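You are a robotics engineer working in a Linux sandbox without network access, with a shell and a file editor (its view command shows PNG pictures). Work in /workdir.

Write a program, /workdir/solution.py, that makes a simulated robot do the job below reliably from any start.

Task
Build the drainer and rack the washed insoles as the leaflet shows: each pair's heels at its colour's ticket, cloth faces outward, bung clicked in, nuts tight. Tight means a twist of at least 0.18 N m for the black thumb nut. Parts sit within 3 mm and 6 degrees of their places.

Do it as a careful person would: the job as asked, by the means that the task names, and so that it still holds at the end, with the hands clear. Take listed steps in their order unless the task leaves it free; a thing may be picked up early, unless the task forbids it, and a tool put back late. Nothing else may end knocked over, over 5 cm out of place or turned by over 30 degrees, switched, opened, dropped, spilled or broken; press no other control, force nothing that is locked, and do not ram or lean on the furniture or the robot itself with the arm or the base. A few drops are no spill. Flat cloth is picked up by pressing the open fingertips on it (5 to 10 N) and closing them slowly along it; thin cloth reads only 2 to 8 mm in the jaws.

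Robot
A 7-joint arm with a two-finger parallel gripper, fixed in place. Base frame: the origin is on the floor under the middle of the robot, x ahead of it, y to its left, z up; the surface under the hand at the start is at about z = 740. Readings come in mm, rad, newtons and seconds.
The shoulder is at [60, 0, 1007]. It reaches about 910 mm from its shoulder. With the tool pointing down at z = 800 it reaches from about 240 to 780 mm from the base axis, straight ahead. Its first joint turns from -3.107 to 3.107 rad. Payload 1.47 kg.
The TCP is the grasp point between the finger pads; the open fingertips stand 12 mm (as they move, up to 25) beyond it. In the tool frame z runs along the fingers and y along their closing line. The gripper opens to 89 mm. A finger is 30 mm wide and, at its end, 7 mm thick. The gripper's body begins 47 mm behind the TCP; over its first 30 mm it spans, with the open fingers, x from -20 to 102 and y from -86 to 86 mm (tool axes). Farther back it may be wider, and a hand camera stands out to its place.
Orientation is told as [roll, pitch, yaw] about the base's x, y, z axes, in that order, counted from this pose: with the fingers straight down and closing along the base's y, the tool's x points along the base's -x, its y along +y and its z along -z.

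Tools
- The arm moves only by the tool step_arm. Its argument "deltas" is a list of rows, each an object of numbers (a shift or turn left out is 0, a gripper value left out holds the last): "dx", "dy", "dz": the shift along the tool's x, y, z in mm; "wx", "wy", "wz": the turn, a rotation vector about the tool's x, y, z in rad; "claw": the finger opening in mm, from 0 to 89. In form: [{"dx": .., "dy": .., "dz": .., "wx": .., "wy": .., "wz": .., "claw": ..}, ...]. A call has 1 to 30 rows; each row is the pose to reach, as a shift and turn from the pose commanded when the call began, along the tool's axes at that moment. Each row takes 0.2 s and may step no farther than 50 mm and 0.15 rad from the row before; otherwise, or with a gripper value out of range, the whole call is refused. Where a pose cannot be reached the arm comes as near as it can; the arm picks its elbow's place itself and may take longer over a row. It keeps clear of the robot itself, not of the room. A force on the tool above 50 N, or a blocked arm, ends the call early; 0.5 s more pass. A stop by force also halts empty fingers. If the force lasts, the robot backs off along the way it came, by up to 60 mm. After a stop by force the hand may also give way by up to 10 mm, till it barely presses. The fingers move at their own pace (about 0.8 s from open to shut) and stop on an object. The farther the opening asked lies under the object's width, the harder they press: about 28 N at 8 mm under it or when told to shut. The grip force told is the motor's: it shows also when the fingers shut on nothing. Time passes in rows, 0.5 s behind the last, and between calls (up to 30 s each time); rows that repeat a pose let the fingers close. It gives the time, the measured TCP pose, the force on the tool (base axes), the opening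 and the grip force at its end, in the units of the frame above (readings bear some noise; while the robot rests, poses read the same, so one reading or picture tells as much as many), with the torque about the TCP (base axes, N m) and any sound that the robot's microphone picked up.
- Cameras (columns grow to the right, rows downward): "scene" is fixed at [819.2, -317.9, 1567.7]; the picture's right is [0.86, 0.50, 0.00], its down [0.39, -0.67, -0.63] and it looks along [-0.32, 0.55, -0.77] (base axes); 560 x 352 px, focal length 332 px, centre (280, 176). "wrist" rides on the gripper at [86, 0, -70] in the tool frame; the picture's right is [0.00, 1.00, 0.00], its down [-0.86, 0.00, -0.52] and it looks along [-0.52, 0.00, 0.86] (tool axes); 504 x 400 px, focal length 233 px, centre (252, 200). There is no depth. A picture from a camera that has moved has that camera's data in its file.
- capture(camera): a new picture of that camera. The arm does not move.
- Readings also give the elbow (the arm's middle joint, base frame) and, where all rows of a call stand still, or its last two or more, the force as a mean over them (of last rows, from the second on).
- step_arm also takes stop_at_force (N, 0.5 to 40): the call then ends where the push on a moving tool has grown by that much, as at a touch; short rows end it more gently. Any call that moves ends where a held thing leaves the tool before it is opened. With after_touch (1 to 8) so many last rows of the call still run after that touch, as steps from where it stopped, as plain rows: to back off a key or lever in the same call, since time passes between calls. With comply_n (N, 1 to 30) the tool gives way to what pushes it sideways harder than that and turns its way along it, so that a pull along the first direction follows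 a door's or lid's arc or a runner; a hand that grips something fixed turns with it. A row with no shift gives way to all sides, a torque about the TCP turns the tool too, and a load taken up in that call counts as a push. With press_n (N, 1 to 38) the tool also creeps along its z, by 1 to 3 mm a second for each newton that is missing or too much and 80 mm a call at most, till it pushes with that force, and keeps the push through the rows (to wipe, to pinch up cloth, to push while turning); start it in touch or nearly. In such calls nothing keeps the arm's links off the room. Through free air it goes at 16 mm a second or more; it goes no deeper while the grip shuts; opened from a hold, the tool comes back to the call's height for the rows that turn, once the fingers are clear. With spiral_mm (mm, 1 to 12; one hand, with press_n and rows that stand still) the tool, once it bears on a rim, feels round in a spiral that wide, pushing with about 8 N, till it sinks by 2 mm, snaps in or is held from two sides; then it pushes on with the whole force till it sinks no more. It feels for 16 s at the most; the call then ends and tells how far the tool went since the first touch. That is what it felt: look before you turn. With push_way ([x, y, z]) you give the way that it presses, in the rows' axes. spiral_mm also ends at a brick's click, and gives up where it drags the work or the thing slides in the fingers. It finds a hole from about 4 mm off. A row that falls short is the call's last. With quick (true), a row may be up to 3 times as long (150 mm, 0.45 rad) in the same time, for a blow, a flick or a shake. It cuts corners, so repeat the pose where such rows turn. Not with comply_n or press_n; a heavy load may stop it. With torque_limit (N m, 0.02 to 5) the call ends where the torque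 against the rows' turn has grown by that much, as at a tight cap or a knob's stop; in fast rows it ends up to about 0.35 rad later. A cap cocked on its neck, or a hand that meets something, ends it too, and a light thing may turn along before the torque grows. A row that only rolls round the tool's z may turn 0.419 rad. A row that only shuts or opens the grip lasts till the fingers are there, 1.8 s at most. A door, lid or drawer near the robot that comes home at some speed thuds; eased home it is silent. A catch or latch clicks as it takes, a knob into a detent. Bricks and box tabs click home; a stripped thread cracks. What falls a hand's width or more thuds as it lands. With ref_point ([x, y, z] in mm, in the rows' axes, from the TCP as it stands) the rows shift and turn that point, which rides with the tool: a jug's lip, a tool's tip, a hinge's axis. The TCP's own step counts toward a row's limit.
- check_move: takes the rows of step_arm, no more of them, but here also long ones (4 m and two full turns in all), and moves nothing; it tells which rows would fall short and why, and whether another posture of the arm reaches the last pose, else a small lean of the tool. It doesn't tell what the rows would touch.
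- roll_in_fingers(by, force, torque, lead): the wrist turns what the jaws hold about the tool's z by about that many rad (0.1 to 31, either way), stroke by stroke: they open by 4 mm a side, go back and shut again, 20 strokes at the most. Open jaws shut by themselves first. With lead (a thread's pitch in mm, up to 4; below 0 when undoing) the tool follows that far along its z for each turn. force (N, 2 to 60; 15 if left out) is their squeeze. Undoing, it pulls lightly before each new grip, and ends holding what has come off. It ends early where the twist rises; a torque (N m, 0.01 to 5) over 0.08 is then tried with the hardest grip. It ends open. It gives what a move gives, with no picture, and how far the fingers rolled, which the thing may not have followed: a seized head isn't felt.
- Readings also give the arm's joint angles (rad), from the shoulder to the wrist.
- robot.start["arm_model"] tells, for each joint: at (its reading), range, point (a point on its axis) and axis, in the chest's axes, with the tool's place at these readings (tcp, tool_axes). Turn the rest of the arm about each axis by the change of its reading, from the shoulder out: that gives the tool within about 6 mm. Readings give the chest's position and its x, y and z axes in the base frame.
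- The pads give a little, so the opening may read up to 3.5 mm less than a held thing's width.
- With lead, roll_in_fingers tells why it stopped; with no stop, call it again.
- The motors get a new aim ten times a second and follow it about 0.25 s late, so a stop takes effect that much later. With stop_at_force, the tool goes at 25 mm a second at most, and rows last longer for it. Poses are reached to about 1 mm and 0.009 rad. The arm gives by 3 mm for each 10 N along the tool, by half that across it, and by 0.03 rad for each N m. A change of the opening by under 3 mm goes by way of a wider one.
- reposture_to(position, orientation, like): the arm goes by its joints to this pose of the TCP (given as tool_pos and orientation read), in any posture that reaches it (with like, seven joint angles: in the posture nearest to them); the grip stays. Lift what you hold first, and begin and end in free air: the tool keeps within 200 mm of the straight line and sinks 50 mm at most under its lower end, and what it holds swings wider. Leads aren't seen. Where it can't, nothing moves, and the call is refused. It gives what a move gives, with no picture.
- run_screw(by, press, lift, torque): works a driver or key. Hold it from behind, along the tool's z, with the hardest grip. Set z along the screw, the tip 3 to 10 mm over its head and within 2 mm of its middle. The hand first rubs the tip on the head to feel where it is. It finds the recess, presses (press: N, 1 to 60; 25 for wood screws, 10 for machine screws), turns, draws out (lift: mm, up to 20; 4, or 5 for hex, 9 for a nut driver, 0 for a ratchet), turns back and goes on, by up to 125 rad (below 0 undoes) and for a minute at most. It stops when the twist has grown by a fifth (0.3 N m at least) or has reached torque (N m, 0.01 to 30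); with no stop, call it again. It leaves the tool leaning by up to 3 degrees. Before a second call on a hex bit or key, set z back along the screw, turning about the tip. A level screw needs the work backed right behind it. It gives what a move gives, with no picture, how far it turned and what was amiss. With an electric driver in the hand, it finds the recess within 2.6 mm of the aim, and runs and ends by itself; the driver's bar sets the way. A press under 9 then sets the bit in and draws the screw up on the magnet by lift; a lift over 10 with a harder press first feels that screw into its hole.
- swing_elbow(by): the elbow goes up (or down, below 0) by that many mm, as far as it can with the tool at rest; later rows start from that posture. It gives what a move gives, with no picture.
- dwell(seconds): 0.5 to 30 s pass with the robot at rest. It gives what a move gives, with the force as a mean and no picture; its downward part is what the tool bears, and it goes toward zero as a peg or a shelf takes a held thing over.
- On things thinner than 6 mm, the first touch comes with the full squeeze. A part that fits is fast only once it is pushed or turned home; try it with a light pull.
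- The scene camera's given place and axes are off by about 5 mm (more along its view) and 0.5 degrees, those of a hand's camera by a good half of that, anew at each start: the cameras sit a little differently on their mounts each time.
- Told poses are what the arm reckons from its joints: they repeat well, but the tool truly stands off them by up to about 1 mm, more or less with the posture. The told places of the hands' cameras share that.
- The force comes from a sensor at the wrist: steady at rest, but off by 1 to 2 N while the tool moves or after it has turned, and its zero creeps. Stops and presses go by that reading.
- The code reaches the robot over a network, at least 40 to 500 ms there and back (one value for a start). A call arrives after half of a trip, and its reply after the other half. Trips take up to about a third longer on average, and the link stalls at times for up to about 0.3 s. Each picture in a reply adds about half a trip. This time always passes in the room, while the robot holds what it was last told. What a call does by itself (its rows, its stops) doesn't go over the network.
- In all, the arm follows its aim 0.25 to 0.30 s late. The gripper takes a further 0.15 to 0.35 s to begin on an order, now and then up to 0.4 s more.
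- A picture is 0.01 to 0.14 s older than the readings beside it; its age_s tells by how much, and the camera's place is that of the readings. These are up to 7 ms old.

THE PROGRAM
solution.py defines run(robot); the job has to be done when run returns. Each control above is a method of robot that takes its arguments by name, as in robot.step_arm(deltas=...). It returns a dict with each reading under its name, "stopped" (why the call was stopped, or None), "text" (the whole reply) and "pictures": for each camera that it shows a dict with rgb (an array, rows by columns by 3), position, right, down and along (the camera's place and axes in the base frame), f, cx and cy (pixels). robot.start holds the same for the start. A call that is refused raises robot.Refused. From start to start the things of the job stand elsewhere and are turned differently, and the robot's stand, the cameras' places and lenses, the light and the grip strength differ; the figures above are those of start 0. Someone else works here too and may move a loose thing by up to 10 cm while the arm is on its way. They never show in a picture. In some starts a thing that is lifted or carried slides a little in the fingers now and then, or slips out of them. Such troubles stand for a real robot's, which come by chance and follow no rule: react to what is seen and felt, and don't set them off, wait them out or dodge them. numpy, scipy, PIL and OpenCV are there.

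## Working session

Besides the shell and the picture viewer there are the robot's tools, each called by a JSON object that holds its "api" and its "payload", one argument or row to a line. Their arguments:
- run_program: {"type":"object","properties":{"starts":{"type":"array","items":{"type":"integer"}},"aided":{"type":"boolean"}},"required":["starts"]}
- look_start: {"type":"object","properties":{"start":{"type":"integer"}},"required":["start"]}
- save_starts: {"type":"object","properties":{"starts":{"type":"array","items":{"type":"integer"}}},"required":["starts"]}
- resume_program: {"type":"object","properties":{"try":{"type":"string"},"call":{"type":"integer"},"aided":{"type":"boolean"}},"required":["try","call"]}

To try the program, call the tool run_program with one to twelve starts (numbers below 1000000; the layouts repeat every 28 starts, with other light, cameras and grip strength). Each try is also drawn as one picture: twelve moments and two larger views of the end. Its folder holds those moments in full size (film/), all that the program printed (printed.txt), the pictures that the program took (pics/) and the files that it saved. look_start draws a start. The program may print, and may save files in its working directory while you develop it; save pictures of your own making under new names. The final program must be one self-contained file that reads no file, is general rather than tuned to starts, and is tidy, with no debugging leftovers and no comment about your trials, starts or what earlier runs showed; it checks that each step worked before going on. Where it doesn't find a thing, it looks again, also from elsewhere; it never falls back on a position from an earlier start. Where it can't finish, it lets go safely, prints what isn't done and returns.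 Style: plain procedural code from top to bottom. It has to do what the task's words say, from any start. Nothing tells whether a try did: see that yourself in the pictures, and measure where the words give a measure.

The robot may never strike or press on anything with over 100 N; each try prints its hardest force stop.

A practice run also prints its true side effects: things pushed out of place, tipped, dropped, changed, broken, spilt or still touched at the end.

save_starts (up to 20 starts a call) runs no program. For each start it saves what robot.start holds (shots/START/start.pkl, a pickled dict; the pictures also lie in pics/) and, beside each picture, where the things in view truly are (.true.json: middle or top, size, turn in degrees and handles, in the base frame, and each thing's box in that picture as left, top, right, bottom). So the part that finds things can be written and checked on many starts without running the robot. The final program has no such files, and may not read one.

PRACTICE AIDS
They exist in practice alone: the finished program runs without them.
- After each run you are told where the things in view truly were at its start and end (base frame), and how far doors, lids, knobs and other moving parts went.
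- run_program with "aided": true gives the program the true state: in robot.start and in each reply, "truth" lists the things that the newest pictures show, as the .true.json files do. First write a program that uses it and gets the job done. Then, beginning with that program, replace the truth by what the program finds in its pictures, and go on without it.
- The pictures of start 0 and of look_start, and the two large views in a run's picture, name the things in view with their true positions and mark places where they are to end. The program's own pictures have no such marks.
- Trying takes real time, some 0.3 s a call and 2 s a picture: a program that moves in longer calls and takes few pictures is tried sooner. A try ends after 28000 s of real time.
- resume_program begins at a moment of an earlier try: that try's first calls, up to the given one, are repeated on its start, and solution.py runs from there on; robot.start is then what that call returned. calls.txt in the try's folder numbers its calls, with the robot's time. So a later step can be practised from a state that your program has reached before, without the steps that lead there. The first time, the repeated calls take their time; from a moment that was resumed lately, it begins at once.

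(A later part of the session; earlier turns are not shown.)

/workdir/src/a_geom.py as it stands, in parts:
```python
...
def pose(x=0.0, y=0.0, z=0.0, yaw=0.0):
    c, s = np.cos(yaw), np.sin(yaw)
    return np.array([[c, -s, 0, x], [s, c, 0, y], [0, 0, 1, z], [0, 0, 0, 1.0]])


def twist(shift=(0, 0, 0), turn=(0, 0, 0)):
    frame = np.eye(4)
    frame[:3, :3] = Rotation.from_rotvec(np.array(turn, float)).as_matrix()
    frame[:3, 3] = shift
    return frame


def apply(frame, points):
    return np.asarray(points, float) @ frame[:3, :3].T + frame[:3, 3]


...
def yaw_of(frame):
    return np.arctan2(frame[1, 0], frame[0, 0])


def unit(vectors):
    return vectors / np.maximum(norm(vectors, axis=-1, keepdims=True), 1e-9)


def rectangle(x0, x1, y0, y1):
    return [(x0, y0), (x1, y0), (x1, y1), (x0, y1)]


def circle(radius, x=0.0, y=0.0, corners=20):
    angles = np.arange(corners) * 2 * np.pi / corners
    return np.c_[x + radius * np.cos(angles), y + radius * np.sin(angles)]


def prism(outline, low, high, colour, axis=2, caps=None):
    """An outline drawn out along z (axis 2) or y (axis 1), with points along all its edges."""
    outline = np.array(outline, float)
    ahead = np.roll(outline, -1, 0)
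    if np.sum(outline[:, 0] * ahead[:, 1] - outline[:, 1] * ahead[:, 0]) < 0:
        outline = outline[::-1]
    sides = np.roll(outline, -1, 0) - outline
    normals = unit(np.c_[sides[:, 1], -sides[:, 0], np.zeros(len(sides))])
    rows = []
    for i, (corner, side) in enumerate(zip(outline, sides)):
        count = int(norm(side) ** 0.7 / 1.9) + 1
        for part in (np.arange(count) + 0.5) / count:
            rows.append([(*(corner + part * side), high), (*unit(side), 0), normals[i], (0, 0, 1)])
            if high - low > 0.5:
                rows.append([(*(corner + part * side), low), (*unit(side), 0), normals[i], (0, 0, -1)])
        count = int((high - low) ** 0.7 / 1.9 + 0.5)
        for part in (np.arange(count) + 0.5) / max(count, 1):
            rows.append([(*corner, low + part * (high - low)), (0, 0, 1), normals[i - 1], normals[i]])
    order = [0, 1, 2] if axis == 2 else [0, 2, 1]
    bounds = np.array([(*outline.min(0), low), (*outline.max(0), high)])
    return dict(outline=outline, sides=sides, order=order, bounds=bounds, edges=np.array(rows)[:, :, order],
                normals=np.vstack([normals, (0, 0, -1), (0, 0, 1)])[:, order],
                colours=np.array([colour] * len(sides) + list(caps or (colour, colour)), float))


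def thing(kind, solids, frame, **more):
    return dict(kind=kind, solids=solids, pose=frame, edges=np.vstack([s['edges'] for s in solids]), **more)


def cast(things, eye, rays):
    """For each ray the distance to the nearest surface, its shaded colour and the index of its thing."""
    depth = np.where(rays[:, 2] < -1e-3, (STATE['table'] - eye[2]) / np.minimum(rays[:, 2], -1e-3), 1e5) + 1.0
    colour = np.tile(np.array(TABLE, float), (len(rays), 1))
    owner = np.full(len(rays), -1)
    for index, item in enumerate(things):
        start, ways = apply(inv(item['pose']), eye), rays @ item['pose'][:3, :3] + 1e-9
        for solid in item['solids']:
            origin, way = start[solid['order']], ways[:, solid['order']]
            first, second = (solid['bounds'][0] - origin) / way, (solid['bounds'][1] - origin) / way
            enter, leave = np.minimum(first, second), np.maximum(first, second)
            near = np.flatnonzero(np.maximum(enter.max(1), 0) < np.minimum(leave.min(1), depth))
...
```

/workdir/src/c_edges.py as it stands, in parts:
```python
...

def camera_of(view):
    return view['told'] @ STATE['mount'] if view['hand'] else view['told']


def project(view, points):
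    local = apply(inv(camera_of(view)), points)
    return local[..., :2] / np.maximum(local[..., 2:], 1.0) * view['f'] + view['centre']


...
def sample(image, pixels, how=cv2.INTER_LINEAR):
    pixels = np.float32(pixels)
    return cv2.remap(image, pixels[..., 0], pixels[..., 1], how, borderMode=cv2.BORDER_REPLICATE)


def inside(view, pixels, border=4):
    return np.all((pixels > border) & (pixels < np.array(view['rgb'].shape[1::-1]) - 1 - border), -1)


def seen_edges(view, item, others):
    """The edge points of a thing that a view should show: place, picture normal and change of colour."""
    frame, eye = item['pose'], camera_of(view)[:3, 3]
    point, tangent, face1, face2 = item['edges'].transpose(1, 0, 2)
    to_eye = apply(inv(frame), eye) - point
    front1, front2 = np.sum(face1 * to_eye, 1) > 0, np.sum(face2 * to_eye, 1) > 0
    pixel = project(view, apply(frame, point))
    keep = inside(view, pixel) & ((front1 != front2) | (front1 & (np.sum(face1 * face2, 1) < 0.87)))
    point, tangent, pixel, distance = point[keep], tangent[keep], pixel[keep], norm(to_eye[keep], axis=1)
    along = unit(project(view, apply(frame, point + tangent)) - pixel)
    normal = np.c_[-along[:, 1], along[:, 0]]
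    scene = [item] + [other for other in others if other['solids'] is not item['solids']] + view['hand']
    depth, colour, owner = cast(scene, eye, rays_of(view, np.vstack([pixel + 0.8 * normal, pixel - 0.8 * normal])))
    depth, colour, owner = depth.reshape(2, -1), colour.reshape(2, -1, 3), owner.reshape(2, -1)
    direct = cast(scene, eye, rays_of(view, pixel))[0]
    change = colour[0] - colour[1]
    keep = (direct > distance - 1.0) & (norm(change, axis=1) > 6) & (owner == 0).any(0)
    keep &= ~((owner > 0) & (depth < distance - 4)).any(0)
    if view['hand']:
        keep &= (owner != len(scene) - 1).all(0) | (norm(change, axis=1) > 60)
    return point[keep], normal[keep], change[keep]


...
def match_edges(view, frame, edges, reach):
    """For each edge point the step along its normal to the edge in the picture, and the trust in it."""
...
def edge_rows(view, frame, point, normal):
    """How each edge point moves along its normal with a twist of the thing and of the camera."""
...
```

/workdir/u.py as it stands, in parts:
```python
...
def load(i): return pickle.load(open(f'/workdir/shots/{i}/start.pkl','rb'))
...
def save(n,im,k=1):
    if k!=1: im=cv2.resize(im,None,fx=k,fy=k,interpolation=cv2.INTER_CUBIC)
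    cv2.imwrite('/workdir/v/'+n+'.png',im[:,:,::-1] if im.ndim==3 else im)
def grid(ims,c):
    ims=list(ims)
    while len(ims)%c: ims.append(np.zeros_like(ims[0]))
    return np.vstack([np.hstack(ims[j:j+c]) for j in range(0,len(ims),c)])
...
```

View /workdir/v/a.png

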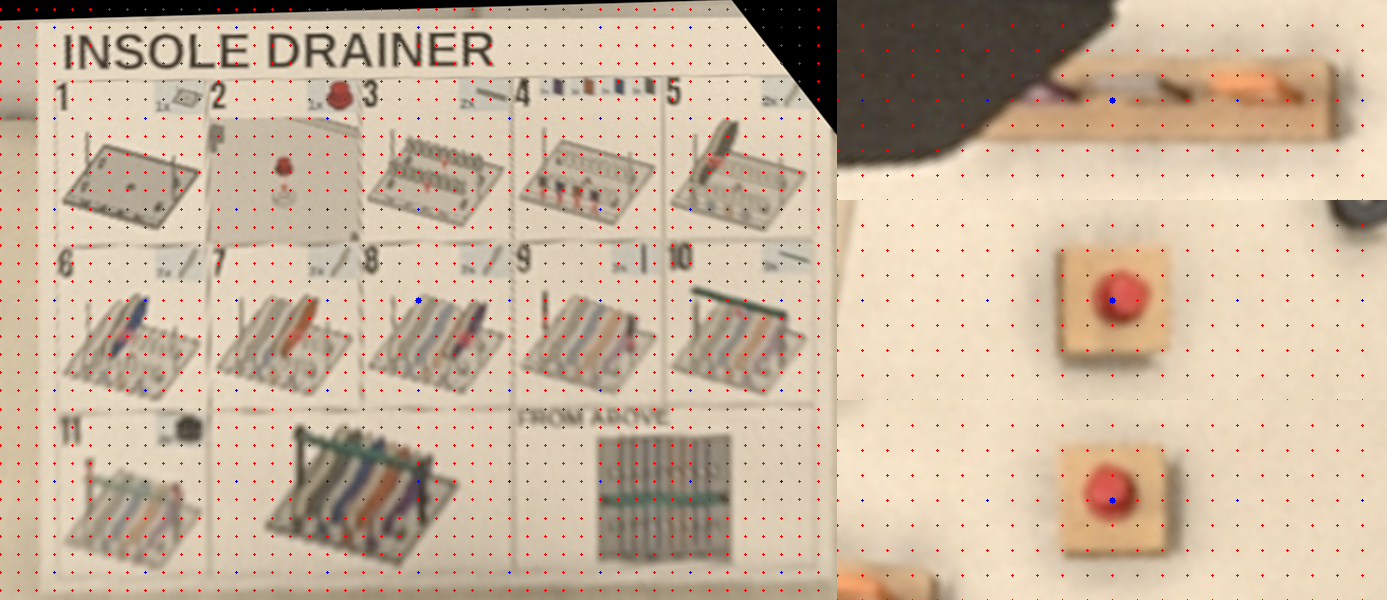

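```bash
cd /workdir && cat > src/0_head.py <<'EOF'
"""Build the insole drainer and rack the insoles as the leaflet shows.

Every thing is a set of prisms with a pose (a 4 x 4 frame, in mm). Things are found by their colours in
the wrist camera's pictures and placed exactly by their edges. Each part is looked at again before it is
gripped and before it is set in, is felt home, and is looked at once more afterwards.
"""
import itertools

import cv2
import numpy as np
from numpy.linalg import inv, norm
from scipy.optimize import linear_sum_assignment
from scipy.spatial.transform import Rotation

SHOULDER = np.array([60.0, 0.0, 1007.0])
DOWN = np.diag([1.0, -1.0, -1.0, 1.0])
COLOURS = dict(table=(195, 190, 165), steel=(185, 187, 185), black=(50, 50, 48), hole=(20, 20, 18),
               slot=(85, 85, 82), white=(220, 220, 208), red=(175, 45, 42), teal=(62, 132, 120),
               wood=(185, 145, 95), green=(35, 100, 65), foam=(105, 102, 88), grey=(140, 135, 128),
               blue=(80, 115, 165), orange=(215, 130, 70), purple=(135, 95, 158))
PAIRS = dict(grey=268, blue=258, orange=250, purple=240)  # lengths, in the leaflet's order from the left
SOLE = [(-100, 0), (-111, 2.2), (-120.5, 8.5), (-126.8, 18), (-129, 29), (-126.8, 40), (-120.5, 49.5), (-111, 55.8),
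        (-100, 58), (-55, 58), (-15, 58.5), (10, 67), (38, 80), (62, 85), (85, 83), (105, 77), (120, 68),
        (127, 59), (129, 50), (126, 39), (117, 26), (103, 13.5), (85, 4), (65, 0)]  # outline at length 258
FLOOR, RAIL, ROD_TOP, ROD_X = 8.0, 21.5, 169.0, 138.0  # the pan's measures, from the middle of its underside

# How far a fit may move a thing: shifts (mm) and turns (rad) along and about x, y and z.
ON_TABLE = (30, 30, 0.01, 1e-5, 1e-5, 0.3)

STATE = {}
THINGS = []


EOF
cat > src/b_models.py <<'EOF'
# ---------------------------------------------------------------- the things of the job

def pan_solids():
    rim = [(152, -119), (152, 144), (-152, 144), (-152, -119), (-149, -119), (-149, 141), (149, 141), (149, -119)]
    bracket = [(110.2, -11.7), (123.8, -11.7), (123.8, 11.7), (110.2, 11.7), (110.2, 7.8), (120, 7.8), (120, -7.8),
               (110.2, -7.8)]
    solids = [prism(rectangle(-151, 151, -143, 143), 0, FLOOR, 'steel'), prism(rim, 0, 20, 'steel'),
              prism(rectangle(-152, 152, -144, -119), 0, RAIL, 'steel'), *bored(13, 6.5, FLOOR, 15.6, 'steel')]
    solids += [prism(rectangle(x - 12.6, x + 12.6, -134.8, -127.8), RAIL, RAIL + 0.05, 'slot')
               for x in (-84, -28, 28, 84)]
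    for side in (-1, 1):
        solids += [prism(circle(4, side * ROD_X), FLOOR, 149.5, 'steel'),
                   prism(circle(3.35, side * ROD_X), 149.5, ROD_TOP, 'steel')]
        solids += [prism([(side * x, y + row) for x, y in bracket], FLOOR, 29, 'black') for row in (-60, 60)]
    return solids


def comb_solids():
    outline = [(119, 48), (119, 0), (-119, 0), (-119, 48)]
    for x in np.arange(-98, 99, 28):
        outline += [(x - 8, 48), (x - 4, 42), (x - 4, 14), (x + 4, 14), (x + 4, 42), (x + 8, 48)]
    return [prism(outline, -7, 7, 'white', axis=1)]


def tub_solids():
    corner = circle(17, 126, 107, 12)[:4]
    rim = np.vstack([corner, corner[::-1] * (-1, 1), -corner, corner[::-1] * (1, -1), corner[:1]])
    return [prism(np.vstack([rim, rim[::-1] * 0.97]), 0, 40, 'green'), prism(rim[:-1] * 0.97, 0, 8, 'green')]


def model(kind, colour=None):
    """A thing of the given kind, with its origin in the middle of its underside."""
    stands = dict(strip=(88, 16, 14), stand=(52, 22, 10), block=(21, 21, 13))
    colour = colour or dict(pan='steel', comb='white', tub='green', bung='red', nut='black', post='black',
                            handle='teal', leaflet='white').get(kind, 'wood')
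    if kind in stands:
        x, y, z = stands[kind]
        solids = [prism(rectangle(-x, x, -y, y), 0, z, colour)]
    elif kind == 'bung':
        solids = [prism(circle(radius), low, high, colour) for radius, low, high in ((6, 0, 6), (11, 6, 9), (7.5, 9, 22))]
    elif kind == 'nut':
        solids = bored(13.5, 4, 0, 12.7, colour)
    elif kind == 'post':
        solids = bored(9, 4.4, 0, 135, colour)
    elif kind == 'handle':
        solids = [prism(rectangle(-152, 152, -13, 13), 0, 12, colour)]
        solids += [prism(circle(4.4, x), 12, 12.05, 'hole') for x in (-ROD_X, ROD_X)]
    elif kind == 'ticket':
        solids = [prism(rectangle(-12, 12, -3, 3), 0, 40, colour)]
    elif kind == 'insole':
        solids = [prism(np.array(SOLE) * PAIRS[colour] / 258, -3, 3, colour, axis=1, caps='foam')]
    elif kind == 'leaflet':
        solids = [prism([(0, 0), (156, 271), (159, 269), (4, 0)], -218, 218, colour, axis=1)]
    else:
        solids = dict(pan=pan_solids, comb=comb_solids, tub=tub_solids)[kind]()
    return thing(kind, solids, np.eye(4), colour=colour, base=None)


def lattice(xs, ys, zs):
    return np.array(list(itertools.product(xs, ys, zs)), float)


def marks_of(item, rest):
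    """Groups of points of a resting thing where a colour should (weight above 0) or should not show."""
    kind, upright = item['kind'], rest[2, 2] > 0.9
    if kind == 'pan':
        return [('black', 1.0, lattice((-120, 120), (-69, -60, -51, 51, 60, 69), [20])),
                ('black', -1.0, lattice((-120, -90, 90, 120), (-90, -30, 30, 90), [20])),
                ('steel', 0.5, lattice((-135, -45, 45, 135), (-100, -30, 30, 100), [20]))]
    if kind == 'comb' and upright:
        teeth = np.arange(-112, 113, 28)
        return [('bright', 1.0, lattice(teeth, (-2, 2), [47])), ('bright', -0.6, lattice(teeth[1:] - 14, (-2, 2), [47])),
                ('bright', -0.2, lattice(teeth, (-13, 13), [47])), ('pale', 0.4, lattice(teeth[1:] - 14, [0], [47]))]
    if kind == 'leaflet':
        ink = [(50, y) for y in (20, 41, 62, -105, -126, -147)] + [(132, y) for y in range(-168, 169, 84)]
        paper = [(50, y) for y in (115, -30, -70, -180, -200)] + [(132, y) for y in range(-210, 211, 84)]
        return [('bright', weight, np.array([(up / 2, y, up * 0.866) for up, y in places]))
                for weight, places in ((-0.7, ink), (1.0, paper))]
    points = apply(rest, item['points'])
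    height = points[:, 2].max() * (0.7 if kind in ('bung', 'insole') else 1.0)
    hull = cv2.convexHull(np.float32(points[:, :2]))
    rim = prism(cv2.approxPolyDP(hull, 0.5, True)[:, 0], height, height, 'black')['edges']
    rim = rim[::len(rim) // 24 + 1]
    colour = 'bright' if kind == 'comb' else item['colour']
    marks = [(colour, 1.0, rim[:, 0] - 3.5 * rim[:, 2]), (colour, -1.0, rim[:, 0] + 7 * rim[:, 2])]
    if kind == 'stand':
        marks.append(('black', 0.5, lattice((-30, 30), [0], (70, 135))))
    return marks


EOF
python - <<'EOF'
import re
s=open('/workdir/src/a_geom.py').read()
s=s.replace("colours=np.array([colour] * len(sides) + list(caps or (colour, colour)), float))","colours=np.array([COLOURS[colour]] * len(sides) + [COLOURS[caps or colour]] * 2, float))")
s=s.replace('''def thing(kind, solids, frame, **more):
    return dict(kind=kind, solids=solids, pose=frame, edges=np.vstack([s['edges'] for s in solids]), **more)
''','''def bored(radius, bore, low, high, colour):
    return [prism(circle(radius), low, high, colour), prism(circle(bore), high, high + 0.05, 'hole')]


def thing(kind, solids, frame, **more):
    edges = np.vstack([solid['edges'] for solid in solids])
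    return dict(kind=kind, solids=solids, pose=frame, edges=edges, points=edges[:, 0], **more)


def middle_of(item):
    return apply(item['pose'], (item['points'].min(0) + item['points'].max(0)) / 2)


def others_than(item):
    return [other for other in THINGS if other['solids'] is not item['solids']]


def set_pose(item, frame):
    """Give a thing a new pose; what stands on it goes along."""
    for other in THINGS:
        if other['base'] is item:
            set_pose(other, frame @ inv(item['pose']) @ other['pose'])
    item['pose'] = frame
''')
s=s.replace("np.array(TABLE, float)","np.array(COLOURS['table'], float)")
open('/workdir/src/a_geom.py','w').write(s)
s=open('/workdir/src/c_edges.py').read()
s=s.replace("return view['told'] @ STATE['mount'] if view['hand'] else view['told']","return view['hand']['pose'] @ STATE['mount']")
s=s.replace('''def inside(view, pixels, border=4):
    return np.all((pixels > border) & (pixels < np.array(view['rgb'].shape[1::-1]) - 1 - border), -1)
''','''def inside(view, pixels):
    """Whether pixels lie in the picture, above the rows where the wrist may show."""
    return np.all((pixels > 4) & (pixels < np.array(view['soft'].shape[1::-1]) - (5, 35)), -1)
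''')
s=s.replace("def seen_edges(view, item, others):","def seen_edges(view, item):")
s=s.replace("[item] + [other for other in others if other['solids'] is not item['solids']] + view['hand']","[item] + others_than(item) + [view['hand']]")
s=s.replace('''    if view['hand']:
        keep &= (owner''','''    keep &= (owner''')
s=s.replace('''def camera_of(view):''','''def view_of(picture, tool, opening):
    """A picture of the wrist camera, with the hand that hides a part of it."""
    solids = [prism(rectangle(-40, 40, -60, 60), -150, -45, 'black')]
    for side in (-1, 1):
        inner, tip = side * (opening / 2 - 1), fingertip(opening)
        solids += [prism(rectangle(-17, 17, inner, inner + side * 19), -30, tip + 2, 'black'),
                   prism(rectangle(-21, 21, inner, inner + side * 50), -80, tip - 42, 'black')]
    return dict(hand=thing('hand', solids, tool), f=picture['f'], centre=np.array([picture['cx'], picture['cy']]) - 0.5,
                soft=cv2.GaussianBlur(np.float32(picture['rgb'] * STATE['gain']), (0, 0), 0.6))


def fingertip(opening):
    """How far the fingertips stand beyond the TCP."""
    return float(np.interp(opening, (20, 40, 60, 89), (25.5, 24.3, 21, 12.5)))


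def camera_of(view):''')
s+='''def fit(item, views, reaches, slack=ON_TABLE, axes=None, mount_slack=(1e-6,) * 6):
    """Move a thing within its slack (and the camera on its mount) till its edges lie on those in the views."""
    axes = pose(*item['pose'][:3, 3]) if axes is None else axes
    local, mount = inv(axes) @ item['pose'], STATE['mount']
    stiffness, moved = 0.5 / np.r_[slack, mount_slack] ** 2, np.zeros(12)
    for reach in reaches:
        edges = [seen_edges(view, item) for view in views]
        for _ in range(2):
            matrix, vector = np.diag(stiffness), -stiffness * moved
            for view, (point, normal, change) in zip(views, edges):
                if len(point):
                    step, trust = match_edges(view, item['pose'], (point, normal, change), reach)
                    weight = trust / (1 + (3 * step / reach) ** 2) * np.where(norm(change, axis=1) > 105, 1, 0.25)
                    rows = np.hstack(edge_rows(view, item['pose'] @ inv(local), apply(local, point), normal))
                    matrix, vector = matrix + rows.T @ (rows * weight[:, None]), vector + rows.T @ (weight * step)
            moved += np.linalg.solve(matrix, vector)
            set_pose(item, axes @ twist(moved[:3], moved[3:6]) @ local)
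            STATE['mount'] = mount @ twist(moved[6:9], moved[9:])
    return agreement(item, views)


def agreement(item, views):
    """The share of a thing's expected edges that the views do show."""
    found, count = 0.0, 3
    for view in views:
        edges = seen_edges(view, item)
        if len(edges[0]):
            step, trust = match_edges(view, item['pose'], edges, 3)
            found, count = found + np.sum(trust * np.exp(-step ** 2)), count + len(step)
    return found / count


'''
open('/workdir/src/c_edges.py','w').write(s)
EOF
cat > src/d_find.py <<'EOF'
# ---------------------------------------------------------------- finding things

def balance_colours(views):
    """Scale the camera's colours so that the table shows in its known colour."""
    pixels = []
    for view in views:
        below = camera_of(view)[:3, 3] * (1, 1, 0) + lattice(range(-90, 91, 6), range(-90, 91, 6), [STATE['table']])
        outward = 140 * unit((below.mean(0) - SHOULDER) * (1, 1, 0))
        pixels.append(sample(view['soft'], project(view, below + outward)[None])[0])
    pixels = np.log(np.vstack(pixels) + 1.0)
    pixels = pixels[pixels.mean(1) > np.percentile(pixels.mean(1), 80) - 0.3]
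    tints = pixels - pixels.mean(1, keepdims=True)
    alike = norm(tints[::10, None] - tints, axis=2) < 0.012
    common = alike.sum(1) > 0.4 * alike.sum(1).max()
    warmest = np.argmax(np.where(common, tints[::10, 0] - tints[::10, 2] + 0.04 * alike.mean(1) / alike.mean(1).max(), -9))
    STATE['gain'] = np.float32(COLOURS['table'] / np.exp(np.median(pixels[alike[warmest]], 0)))
    for view in views:
        view['soft'] *= STATE['gain']


def likeness(pixels, colour):
    """How much pixels look like a colour in any light, from 0 to 1; 'bright' runs from -1 to 1."""
    seen = np.log(pixels + np.float32(12))
    if colour == 'bright':
        return np.clip(2.5 * (seen[..., 2] - np.float32(np.log(COLOURS['table'][2] + 12))), -1, 0.6)
    known = np.log(np.float32(COLOURS['steel' if colour == 'pale' else colour]) + 12)
    light = (seen - known).mean(-1)
    tint = norm(seen - known - light[..., None], axis=-1)
    spread = dict(steel=0.06, pale=0.2, black=0.2).get(colour, 0.07 + 0.3 * float(norm(known - known.mean())))
    shade = np.maximum(light - 0.25, 0) + np.maximum(-light - (9 if colour == 'black' else 0.5), 0)
    return np.exp(-(tint / spread) ** 2 - (shade / 0.3) ** 2)


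def open_pixels(view, item):
    """1 where a view shows neither the hand nor another known thing, the pan aside."""
    mask = np.ones(view['soft'].shape[:2], np.float32)
    for other in [view['hand']] + [other for other in others_than(item) if other['kind'] not in ('pan', 'block')]:
        for solid in other['solids']:
            points = apply(other['pose'], solid['edges'][:, 0])
            points = points[apply(inv(camera_of(view)), points)[:, 2] > 15]
            if len(points):
                cv2.fillConvexPoly(mask, cv2.convexHull(np.int32(np.round(project(view, points)))), 0)
    return mask


def propose(item, views, rest, centre, span, count):
    """The poses within a square round the centre where the views show a resting thing's colours best."""
    marks = marks_of(item, rest)
    radius = max(norm(points[:, :2], axis=1).max() for _, _, points in marks)
    cell = 6.0 if item['kind'] == 'leaflet' else 3.0
    inner, pad = int(span / cell), int(radius / cell) + 2
    steps = np.arange(-inner - pad, inner + pad + 1) * cell
    ground = np.stack(np.broadcast_arrays(centre[0] + steps[:, None], centre[1] + steps, STATE['table']), -1)
    masks, layers = [open_pixels(view, item) for view in views], {}
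    for colour, height in {(colour, round(z)) for colour, _, points in marks for z in points[:, 2]}:
        total, seen = 0, 0.3
        for view, mask in zip(views, masks):
            pixels = project(view, ground + (0, 0, height))
            valid = sample(mask, pixels) * inside(view, pixels)
            total, seen = total + valid * sample(likeness(view['soft'], colour), pixels), seen + valid
        layers[colour, height] = cv2.GaussianBlur(total / seen, (0, 0), 0.6)
    size = 2 * inner + 1
    best, best_yaw = np.full((size, size), -9, np.float32), np.zeros((size, size))
    full = 2 * np.pi if item['kind'] in ('leaflet', 'insole') else np.pi
    for yaw in np.arange(0, full, 1.5 * cell / radius):
        score = np.zeros_like(best)
        for colour, weight, points in marks:
            for x, y, z in apply(pose(yaw=yaw), points):
                i, j = pad + round(x / cell), pad + round(y / cell)
                score += weight / len(points) * layers[colour, round(z)][i:i + size, j:j + size]
        best_yaw[score > best] = yaw
        best = np.maximum(best, score)
    found = []
    for _ in range(count):
        i, j = np.unravel_index(best.argmax(), best.shape)
        found.append((best[i, j], pose(*ground[pad + i, pad + j], best_yaw[i, j]) @ rest))
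        cv2.circle(best, (int(j), int(i)), 6, -9, -1)
    return found


def best_views(item, views, count=4):
    shown = [len(seen_edges(view, item)[0]) / norm(camera_of(view)[:3, 3] - middle_of(item)) for view in views]
    return [views[i] for i in np.argsort(shown)[::-1][:count] if shown[i] > 0]


def search(item, views, centre, span, rests=(np.eye(4),)):
    """Set a thing to the pose at which the views show it best, and tell how well they do."""
    tried = []
    for rest in rests:
        proposals = propose(item, views, rest, centre, span, 4)
        for score, frame in proposals:
            for turn in (0, np.pi) if item['kind'] == 'pan' else (0,):
                if score >= proposals[0][0] - 0.2:
                    trial = dict(item, pose=frame @ pose(yaw=turn))
                    edges = fit(trial, best_views(trial, views), (3, 2))
                    tried.append((score * edges, trial['pose'], score, edges))
    tried.sort(key=lambda entry: -entry[0])
    STATE['tried'] = tried #DEV
    set_pose(item, tried[0][1])
    return tried[0][0]


EOF
cat > h.py <<'EOF'
import pickle,time,sys,glob
for f in sorted(glob.glob('/workdir/src/*.py')): exec(compile(open(f).read(),f,'exec'))
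from u import save,grid
np.set_printoptions(suppress=True,precision=2,linewidth=190)
def T4(R,p):
    H=np.eye(4);H[:3,:3]=Rotation.from_matrix(R).as_matrix();H[:3,3]=p;return H
def load9(s):
    P,T=pickle.load(open(f'runs/009_start{s}/pics.pkl','rb'))
    THINGS.clear();STATE.update(table=740.,gain=np.ones(3))
    p=P[0];STATE['mount']=inv(T4(p['tR'],p['tp']))@T4(np.c_[p['right'],p['down'],p['along']],p['position'])
    return [view_of(p,T4(p['tR'],p['tp']),p['w']) for p in P],T
def draw(v,k=2,things=None):
    im=cv2.resize(np.uint8(np.clip(v['soft'],0,255)),None,fx=k,fy=k,interpolation=cv2.INTER_CUBIC)
    for t in things or THINGS:
        e=seen_edges(v,t)
        for q,c in zip(project(v,apply(t['pose'],e[0])),e[2]): cv2.circle(im,tuple(np.int32((q+.5)*k)),1 if k>1.5 else 0,(255,0,0) if norm(c)>105 else (0,0,255),-1)
    return im
def show(f): return f'{f[0,3]:.1f} {f[1,3]:.1f} {f[2,3]:.1f} {np.degrees(yaw_of(f)):.1f}'
EOF
cat > t1.py <<'EOF'
exec(open('h.py').read())
for s in map(int,sys.argv[1:]):
    V,T=load9(s);S=V[1:9];balance_colours(V[1:6]);
    for v in V[6:]+V[:1]: v['soft']*=STATE['gain']
    t0=time.time();c=SHOULDER+unit((V[0]['hand']['pose'][:3,3]-SHOULDER)*(1,1,0))*400
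    o=f'{s} {STATE["gain"]}'
    for k in ('pan','leaflet','tub','stand','strip','handle','bung','block','comb','comb','nut','nut'):
        it=model(k);search(it,S,c,720);THINGS.append(it);tr=STATE['tried']
        if k=='pan':
            fit(it,V[9:17],(6,4));m=STATE['mount']
            a=fit(it,V[9:17]+best_views(it,S,3),(6,4,2,1.5),(30,30,.3,1e-3,1e-3,.3),None,(3,3,3,.006,.006,.006))
        if k=='stand':
            for x in(-30,30): p=model('post');p['pose']=it['pose']@pose(x,0,10);THINGS.append(p)
        tt=[norm(np.array(t['centre'][:2])-it['pose'][:2,3]) for t in T if k in t['name'].split()[-1]]
        o+=f' | {k} {tr[0][2]:.2f} {tr[0][3]:.2f}'+(f' ({tr[1][0]/tr[0][0]:.2f})' if len(tr)>1 else '')+(f' e{min(tt):.1f}' if tt else '')
    print(o,round(time.time()-t0),flush=True)
    pickle.dump((STATE['gain'],STATE['mount'],[(t['kind'],t['pose']) for t in THINGS]),open(f'/tmp/s{s}.pkl','wb'))
    cv2.imwrite(f'/tmp/o{s}.png',draw(V[4],1.3)[:400,:,::-1])
EOF
export OMP_NUM_THREADS=1; python t1.py 0 1 2 3 4 5 > /tmp/a & python t1.py 6 7 8 9 10 11 > /tmp/b; wait; cat /tmp/a /tmp/b; python -c "
from u import *
save('a',grid([cv2.imread(f'/tmp/o{s}.png')[:,:,::-1] for s in range(12)],3))"
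```

```text
0 [1.26 1.22 1.2 ] | pan 1.07 0.53 (0.83) e2.2 | leaflet 0.87 0.35 | tub 0.28 0.38 (0.37) | stand 1.07 0.57 | strip 0.46 0.71 (0.54) | handle 0.64 0.61 (0.41) e1.3 | bung 0.58 0.69 | block 0.66 0.62 | comb 1.27 0.58 (0.93) e1.7 | comb 1.30 0.53 (0.87) e1.4 | nut 0.84 0.73 (0.92) | nut 0.82 0.68 (0.39) 10
1 [1.15 1.21 1.33] | pan 0.77 0.60 (0.78) e0.8 | leaflet 0.88 0.33 | tub 0.18 0.32 (0.68) | stand 1.01 0.53 | strip 0.47 0.65 (0.42) | handle 0.68 0.70 (0.46) e0.3 | bung 0.64 0.74 | block 0.62 0.55 | comb 1.25 0.62 (0.84) e0.9 | comb 1.19 0.52 (0.85) e0.7 | nut 0.82 0.81 (0.88) | nut 0.81 0.73 10
2 [1.11 1.12 1.09] | pan 0.87 0.65 (0.76) e0.8 | leaflet 0.79 0.30 (0.39) | tub 0.26 0.34 (0.58) | stand 1.00 0.53 | strip 0.41 0.78 (0.54) | handle 0.71 0.72 (0.50) e0.2 | bung 0.58 0.79 | block 0.62 0.61 | comb 1.22 0.62 (0.88) e0.8 | comb 1.19 0.56 (0.84) e0.8 | nut 0.82 0.76 (0.95) | nut 0.76 0.78 9
3 [1.18 1.19 1.18] | pan 0.89 0.64 (0.80) e1.2 | leaflet 0.69 0.21 (0.90) | tub 0.26 0.40 (0.56) | stand 0.97 0.47 | strip 0.48 0.63 (0.55) | handle 0.65 0.59 (0.47) e1.0 | bung 0.46 0.49 | block 0.64 0.52 | comb 1.28 0.53 (0.95) e0.5 | comb 1.31 0.50 (0.90) e1.2 | nut 0.75 0.70 (0.98) | nut 0.75 0.68 9
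4 [1.07 1.09 1.1 ] | pan 0.95 0.64 (0.75) e1.7 | leaflet 0.61 0.58 (0.26) | tub 0.16 0.35 (0.64) | stand 0.97 0.57 | strip 0.52 0.76 (0.51) | handle 0.68 0.77 (0.46) e0.3 | bung 0.69 0.62 e0.4 | block 0.67 0.65 | comb 1.27 0.59 (0.93) e1.5 | comb 1.23 0.57 (0.84) e0.8 | nut 0.81 0.82 (1.00) e0.5 | nut 0.86 0.78 e0.1 10
5 [0.97 1.   1.01] | pan 0.97 0.55 (0.79) e0.4 | leaflet 0.90 0.24 | tub 0.34 0.40 (0.47) | stand 1.03 0.51 | strip 0.52 0.67 (0.59) | handle 0.62 0.67 (0.42) e0.7 | bung 0.57 0.72 | block 0.66 0.58 | comb 1.30 0.55 (0.93) e0.4 | comb 1.25 0.53 (0.81) e0.3 | nut 0.84 0.76 (0.94) | nut 0.86 0.70 10
6 [1.19 1.19 1.22] | pan 0.92 0.56 (0.84) e0.4 | leaflet 0.88 0.17 | tub 0.21 0.33 (0.64) | stand 1.00 0.50 | strip 0.52 0.64 (0.43) | handle 0.63 0.75 (0.44) e0.6 | bung 0.58 0.70 | block 0.63 0.57 | comb 1.09 0.50 (0.99) e1.4 | comb 1.05 0.51 (0.86) e0.5 | nut 0.83 0.79 (0.89) | nut 0.73 0.80 10
7 [1.21 1.32 1.46] | pan 0.59 0.41 (0.92) e0.5 | leaflet 0.91 0.53 | tub 0.26 0.42 (0.56) | stand 1.00 0.39 | strip 0.48 0.69 (0.52) | handle 0.54 0.40 (0.99) e9.9 | bung 0.56 0.73 | block 0.59 0.40 | comb 1.25 0.58 (0.91) e0.6 | comb 1.18 0.55 (0.90) e0.7 | nut 0.75 0.74 (0.99) | nut 0.73 0.76 10
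8 [0.93 0.94 0.94] | pan 1.10 0.47 (0.82) e1.2 | leaflet 0.84 0.34 (0.22) | tub 0.35 0.43 (0.36) | stand 1.09 0.58 | strip 0.45 0.71 (0.52) | handle 0.61 0.69 (0.42) e0.4 | bung 0.63 0.72 | block 0.60 0.60 (0.29) | comb 1.31 0.62 (0.98) e0.6 | comb 1.35 0.59 (0.85) e0.5 | nut 0.82 0.79 (0.99) | nut 0.84 0.76 9
9 [0.99 1.06 1.1 ] | pan 0.82 0.62 (0.77) e0.5 | leaflet 0.62 0.31 (0.51) | tub 0.17 0.31 (0.72) | stand 0.98 0.53 | strip 0.48 0.70 (0.55) | handle 0.62 0.62 (0.37) e0.5 | bung 0.65 0.74 | block 0.66 0.62 | comb 1.38 0.67 (0.85) e0.5 | comb 1.23 0.58 (0.84) e0.8 | nut 0.80 0.83 (0.92) | nut 0.83 0.74 9
10 [0.9  0.98 1.02] | pan 0.96 0.49 (0.84) e0.6 | leaflet 0.74 0.25 (0.79) | tub 0.24 0.36 (0.44) | stand 1.00 0.56 | strip 0.45 0.60 (0.54) | handle 0.57 0.58 (0.42) e0.9 | bung 0.60 0.49 | block 0.61 0.55 | comb 1.34 0.55 (0.91) e0.2 | comb 1.25 0.52 (0.82) e0.7 | nut 0.78 0.72 (0.94) | nut 0.75 0.71 10
11 [1.09 1.07 1.09] | pan 1.06 0.50 (0.84) e1.4 | leaflet 0.87 0.57 | tub 0.26 0.42 (0.43) | stand 0.99 0.57 | strip 0.47 0.68 (0.50) | handle 0.62 0.72 (0.50) e1.3 | bung 0.68 0.68 | block 0.63 0.58 | comb 1.18 0.54 (0.89) e0.9 | comb 1.20 0.48 (0.82) e0.6 | nut 0.81 0.78 (0.89) | nut 0.81 0.70 10
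```

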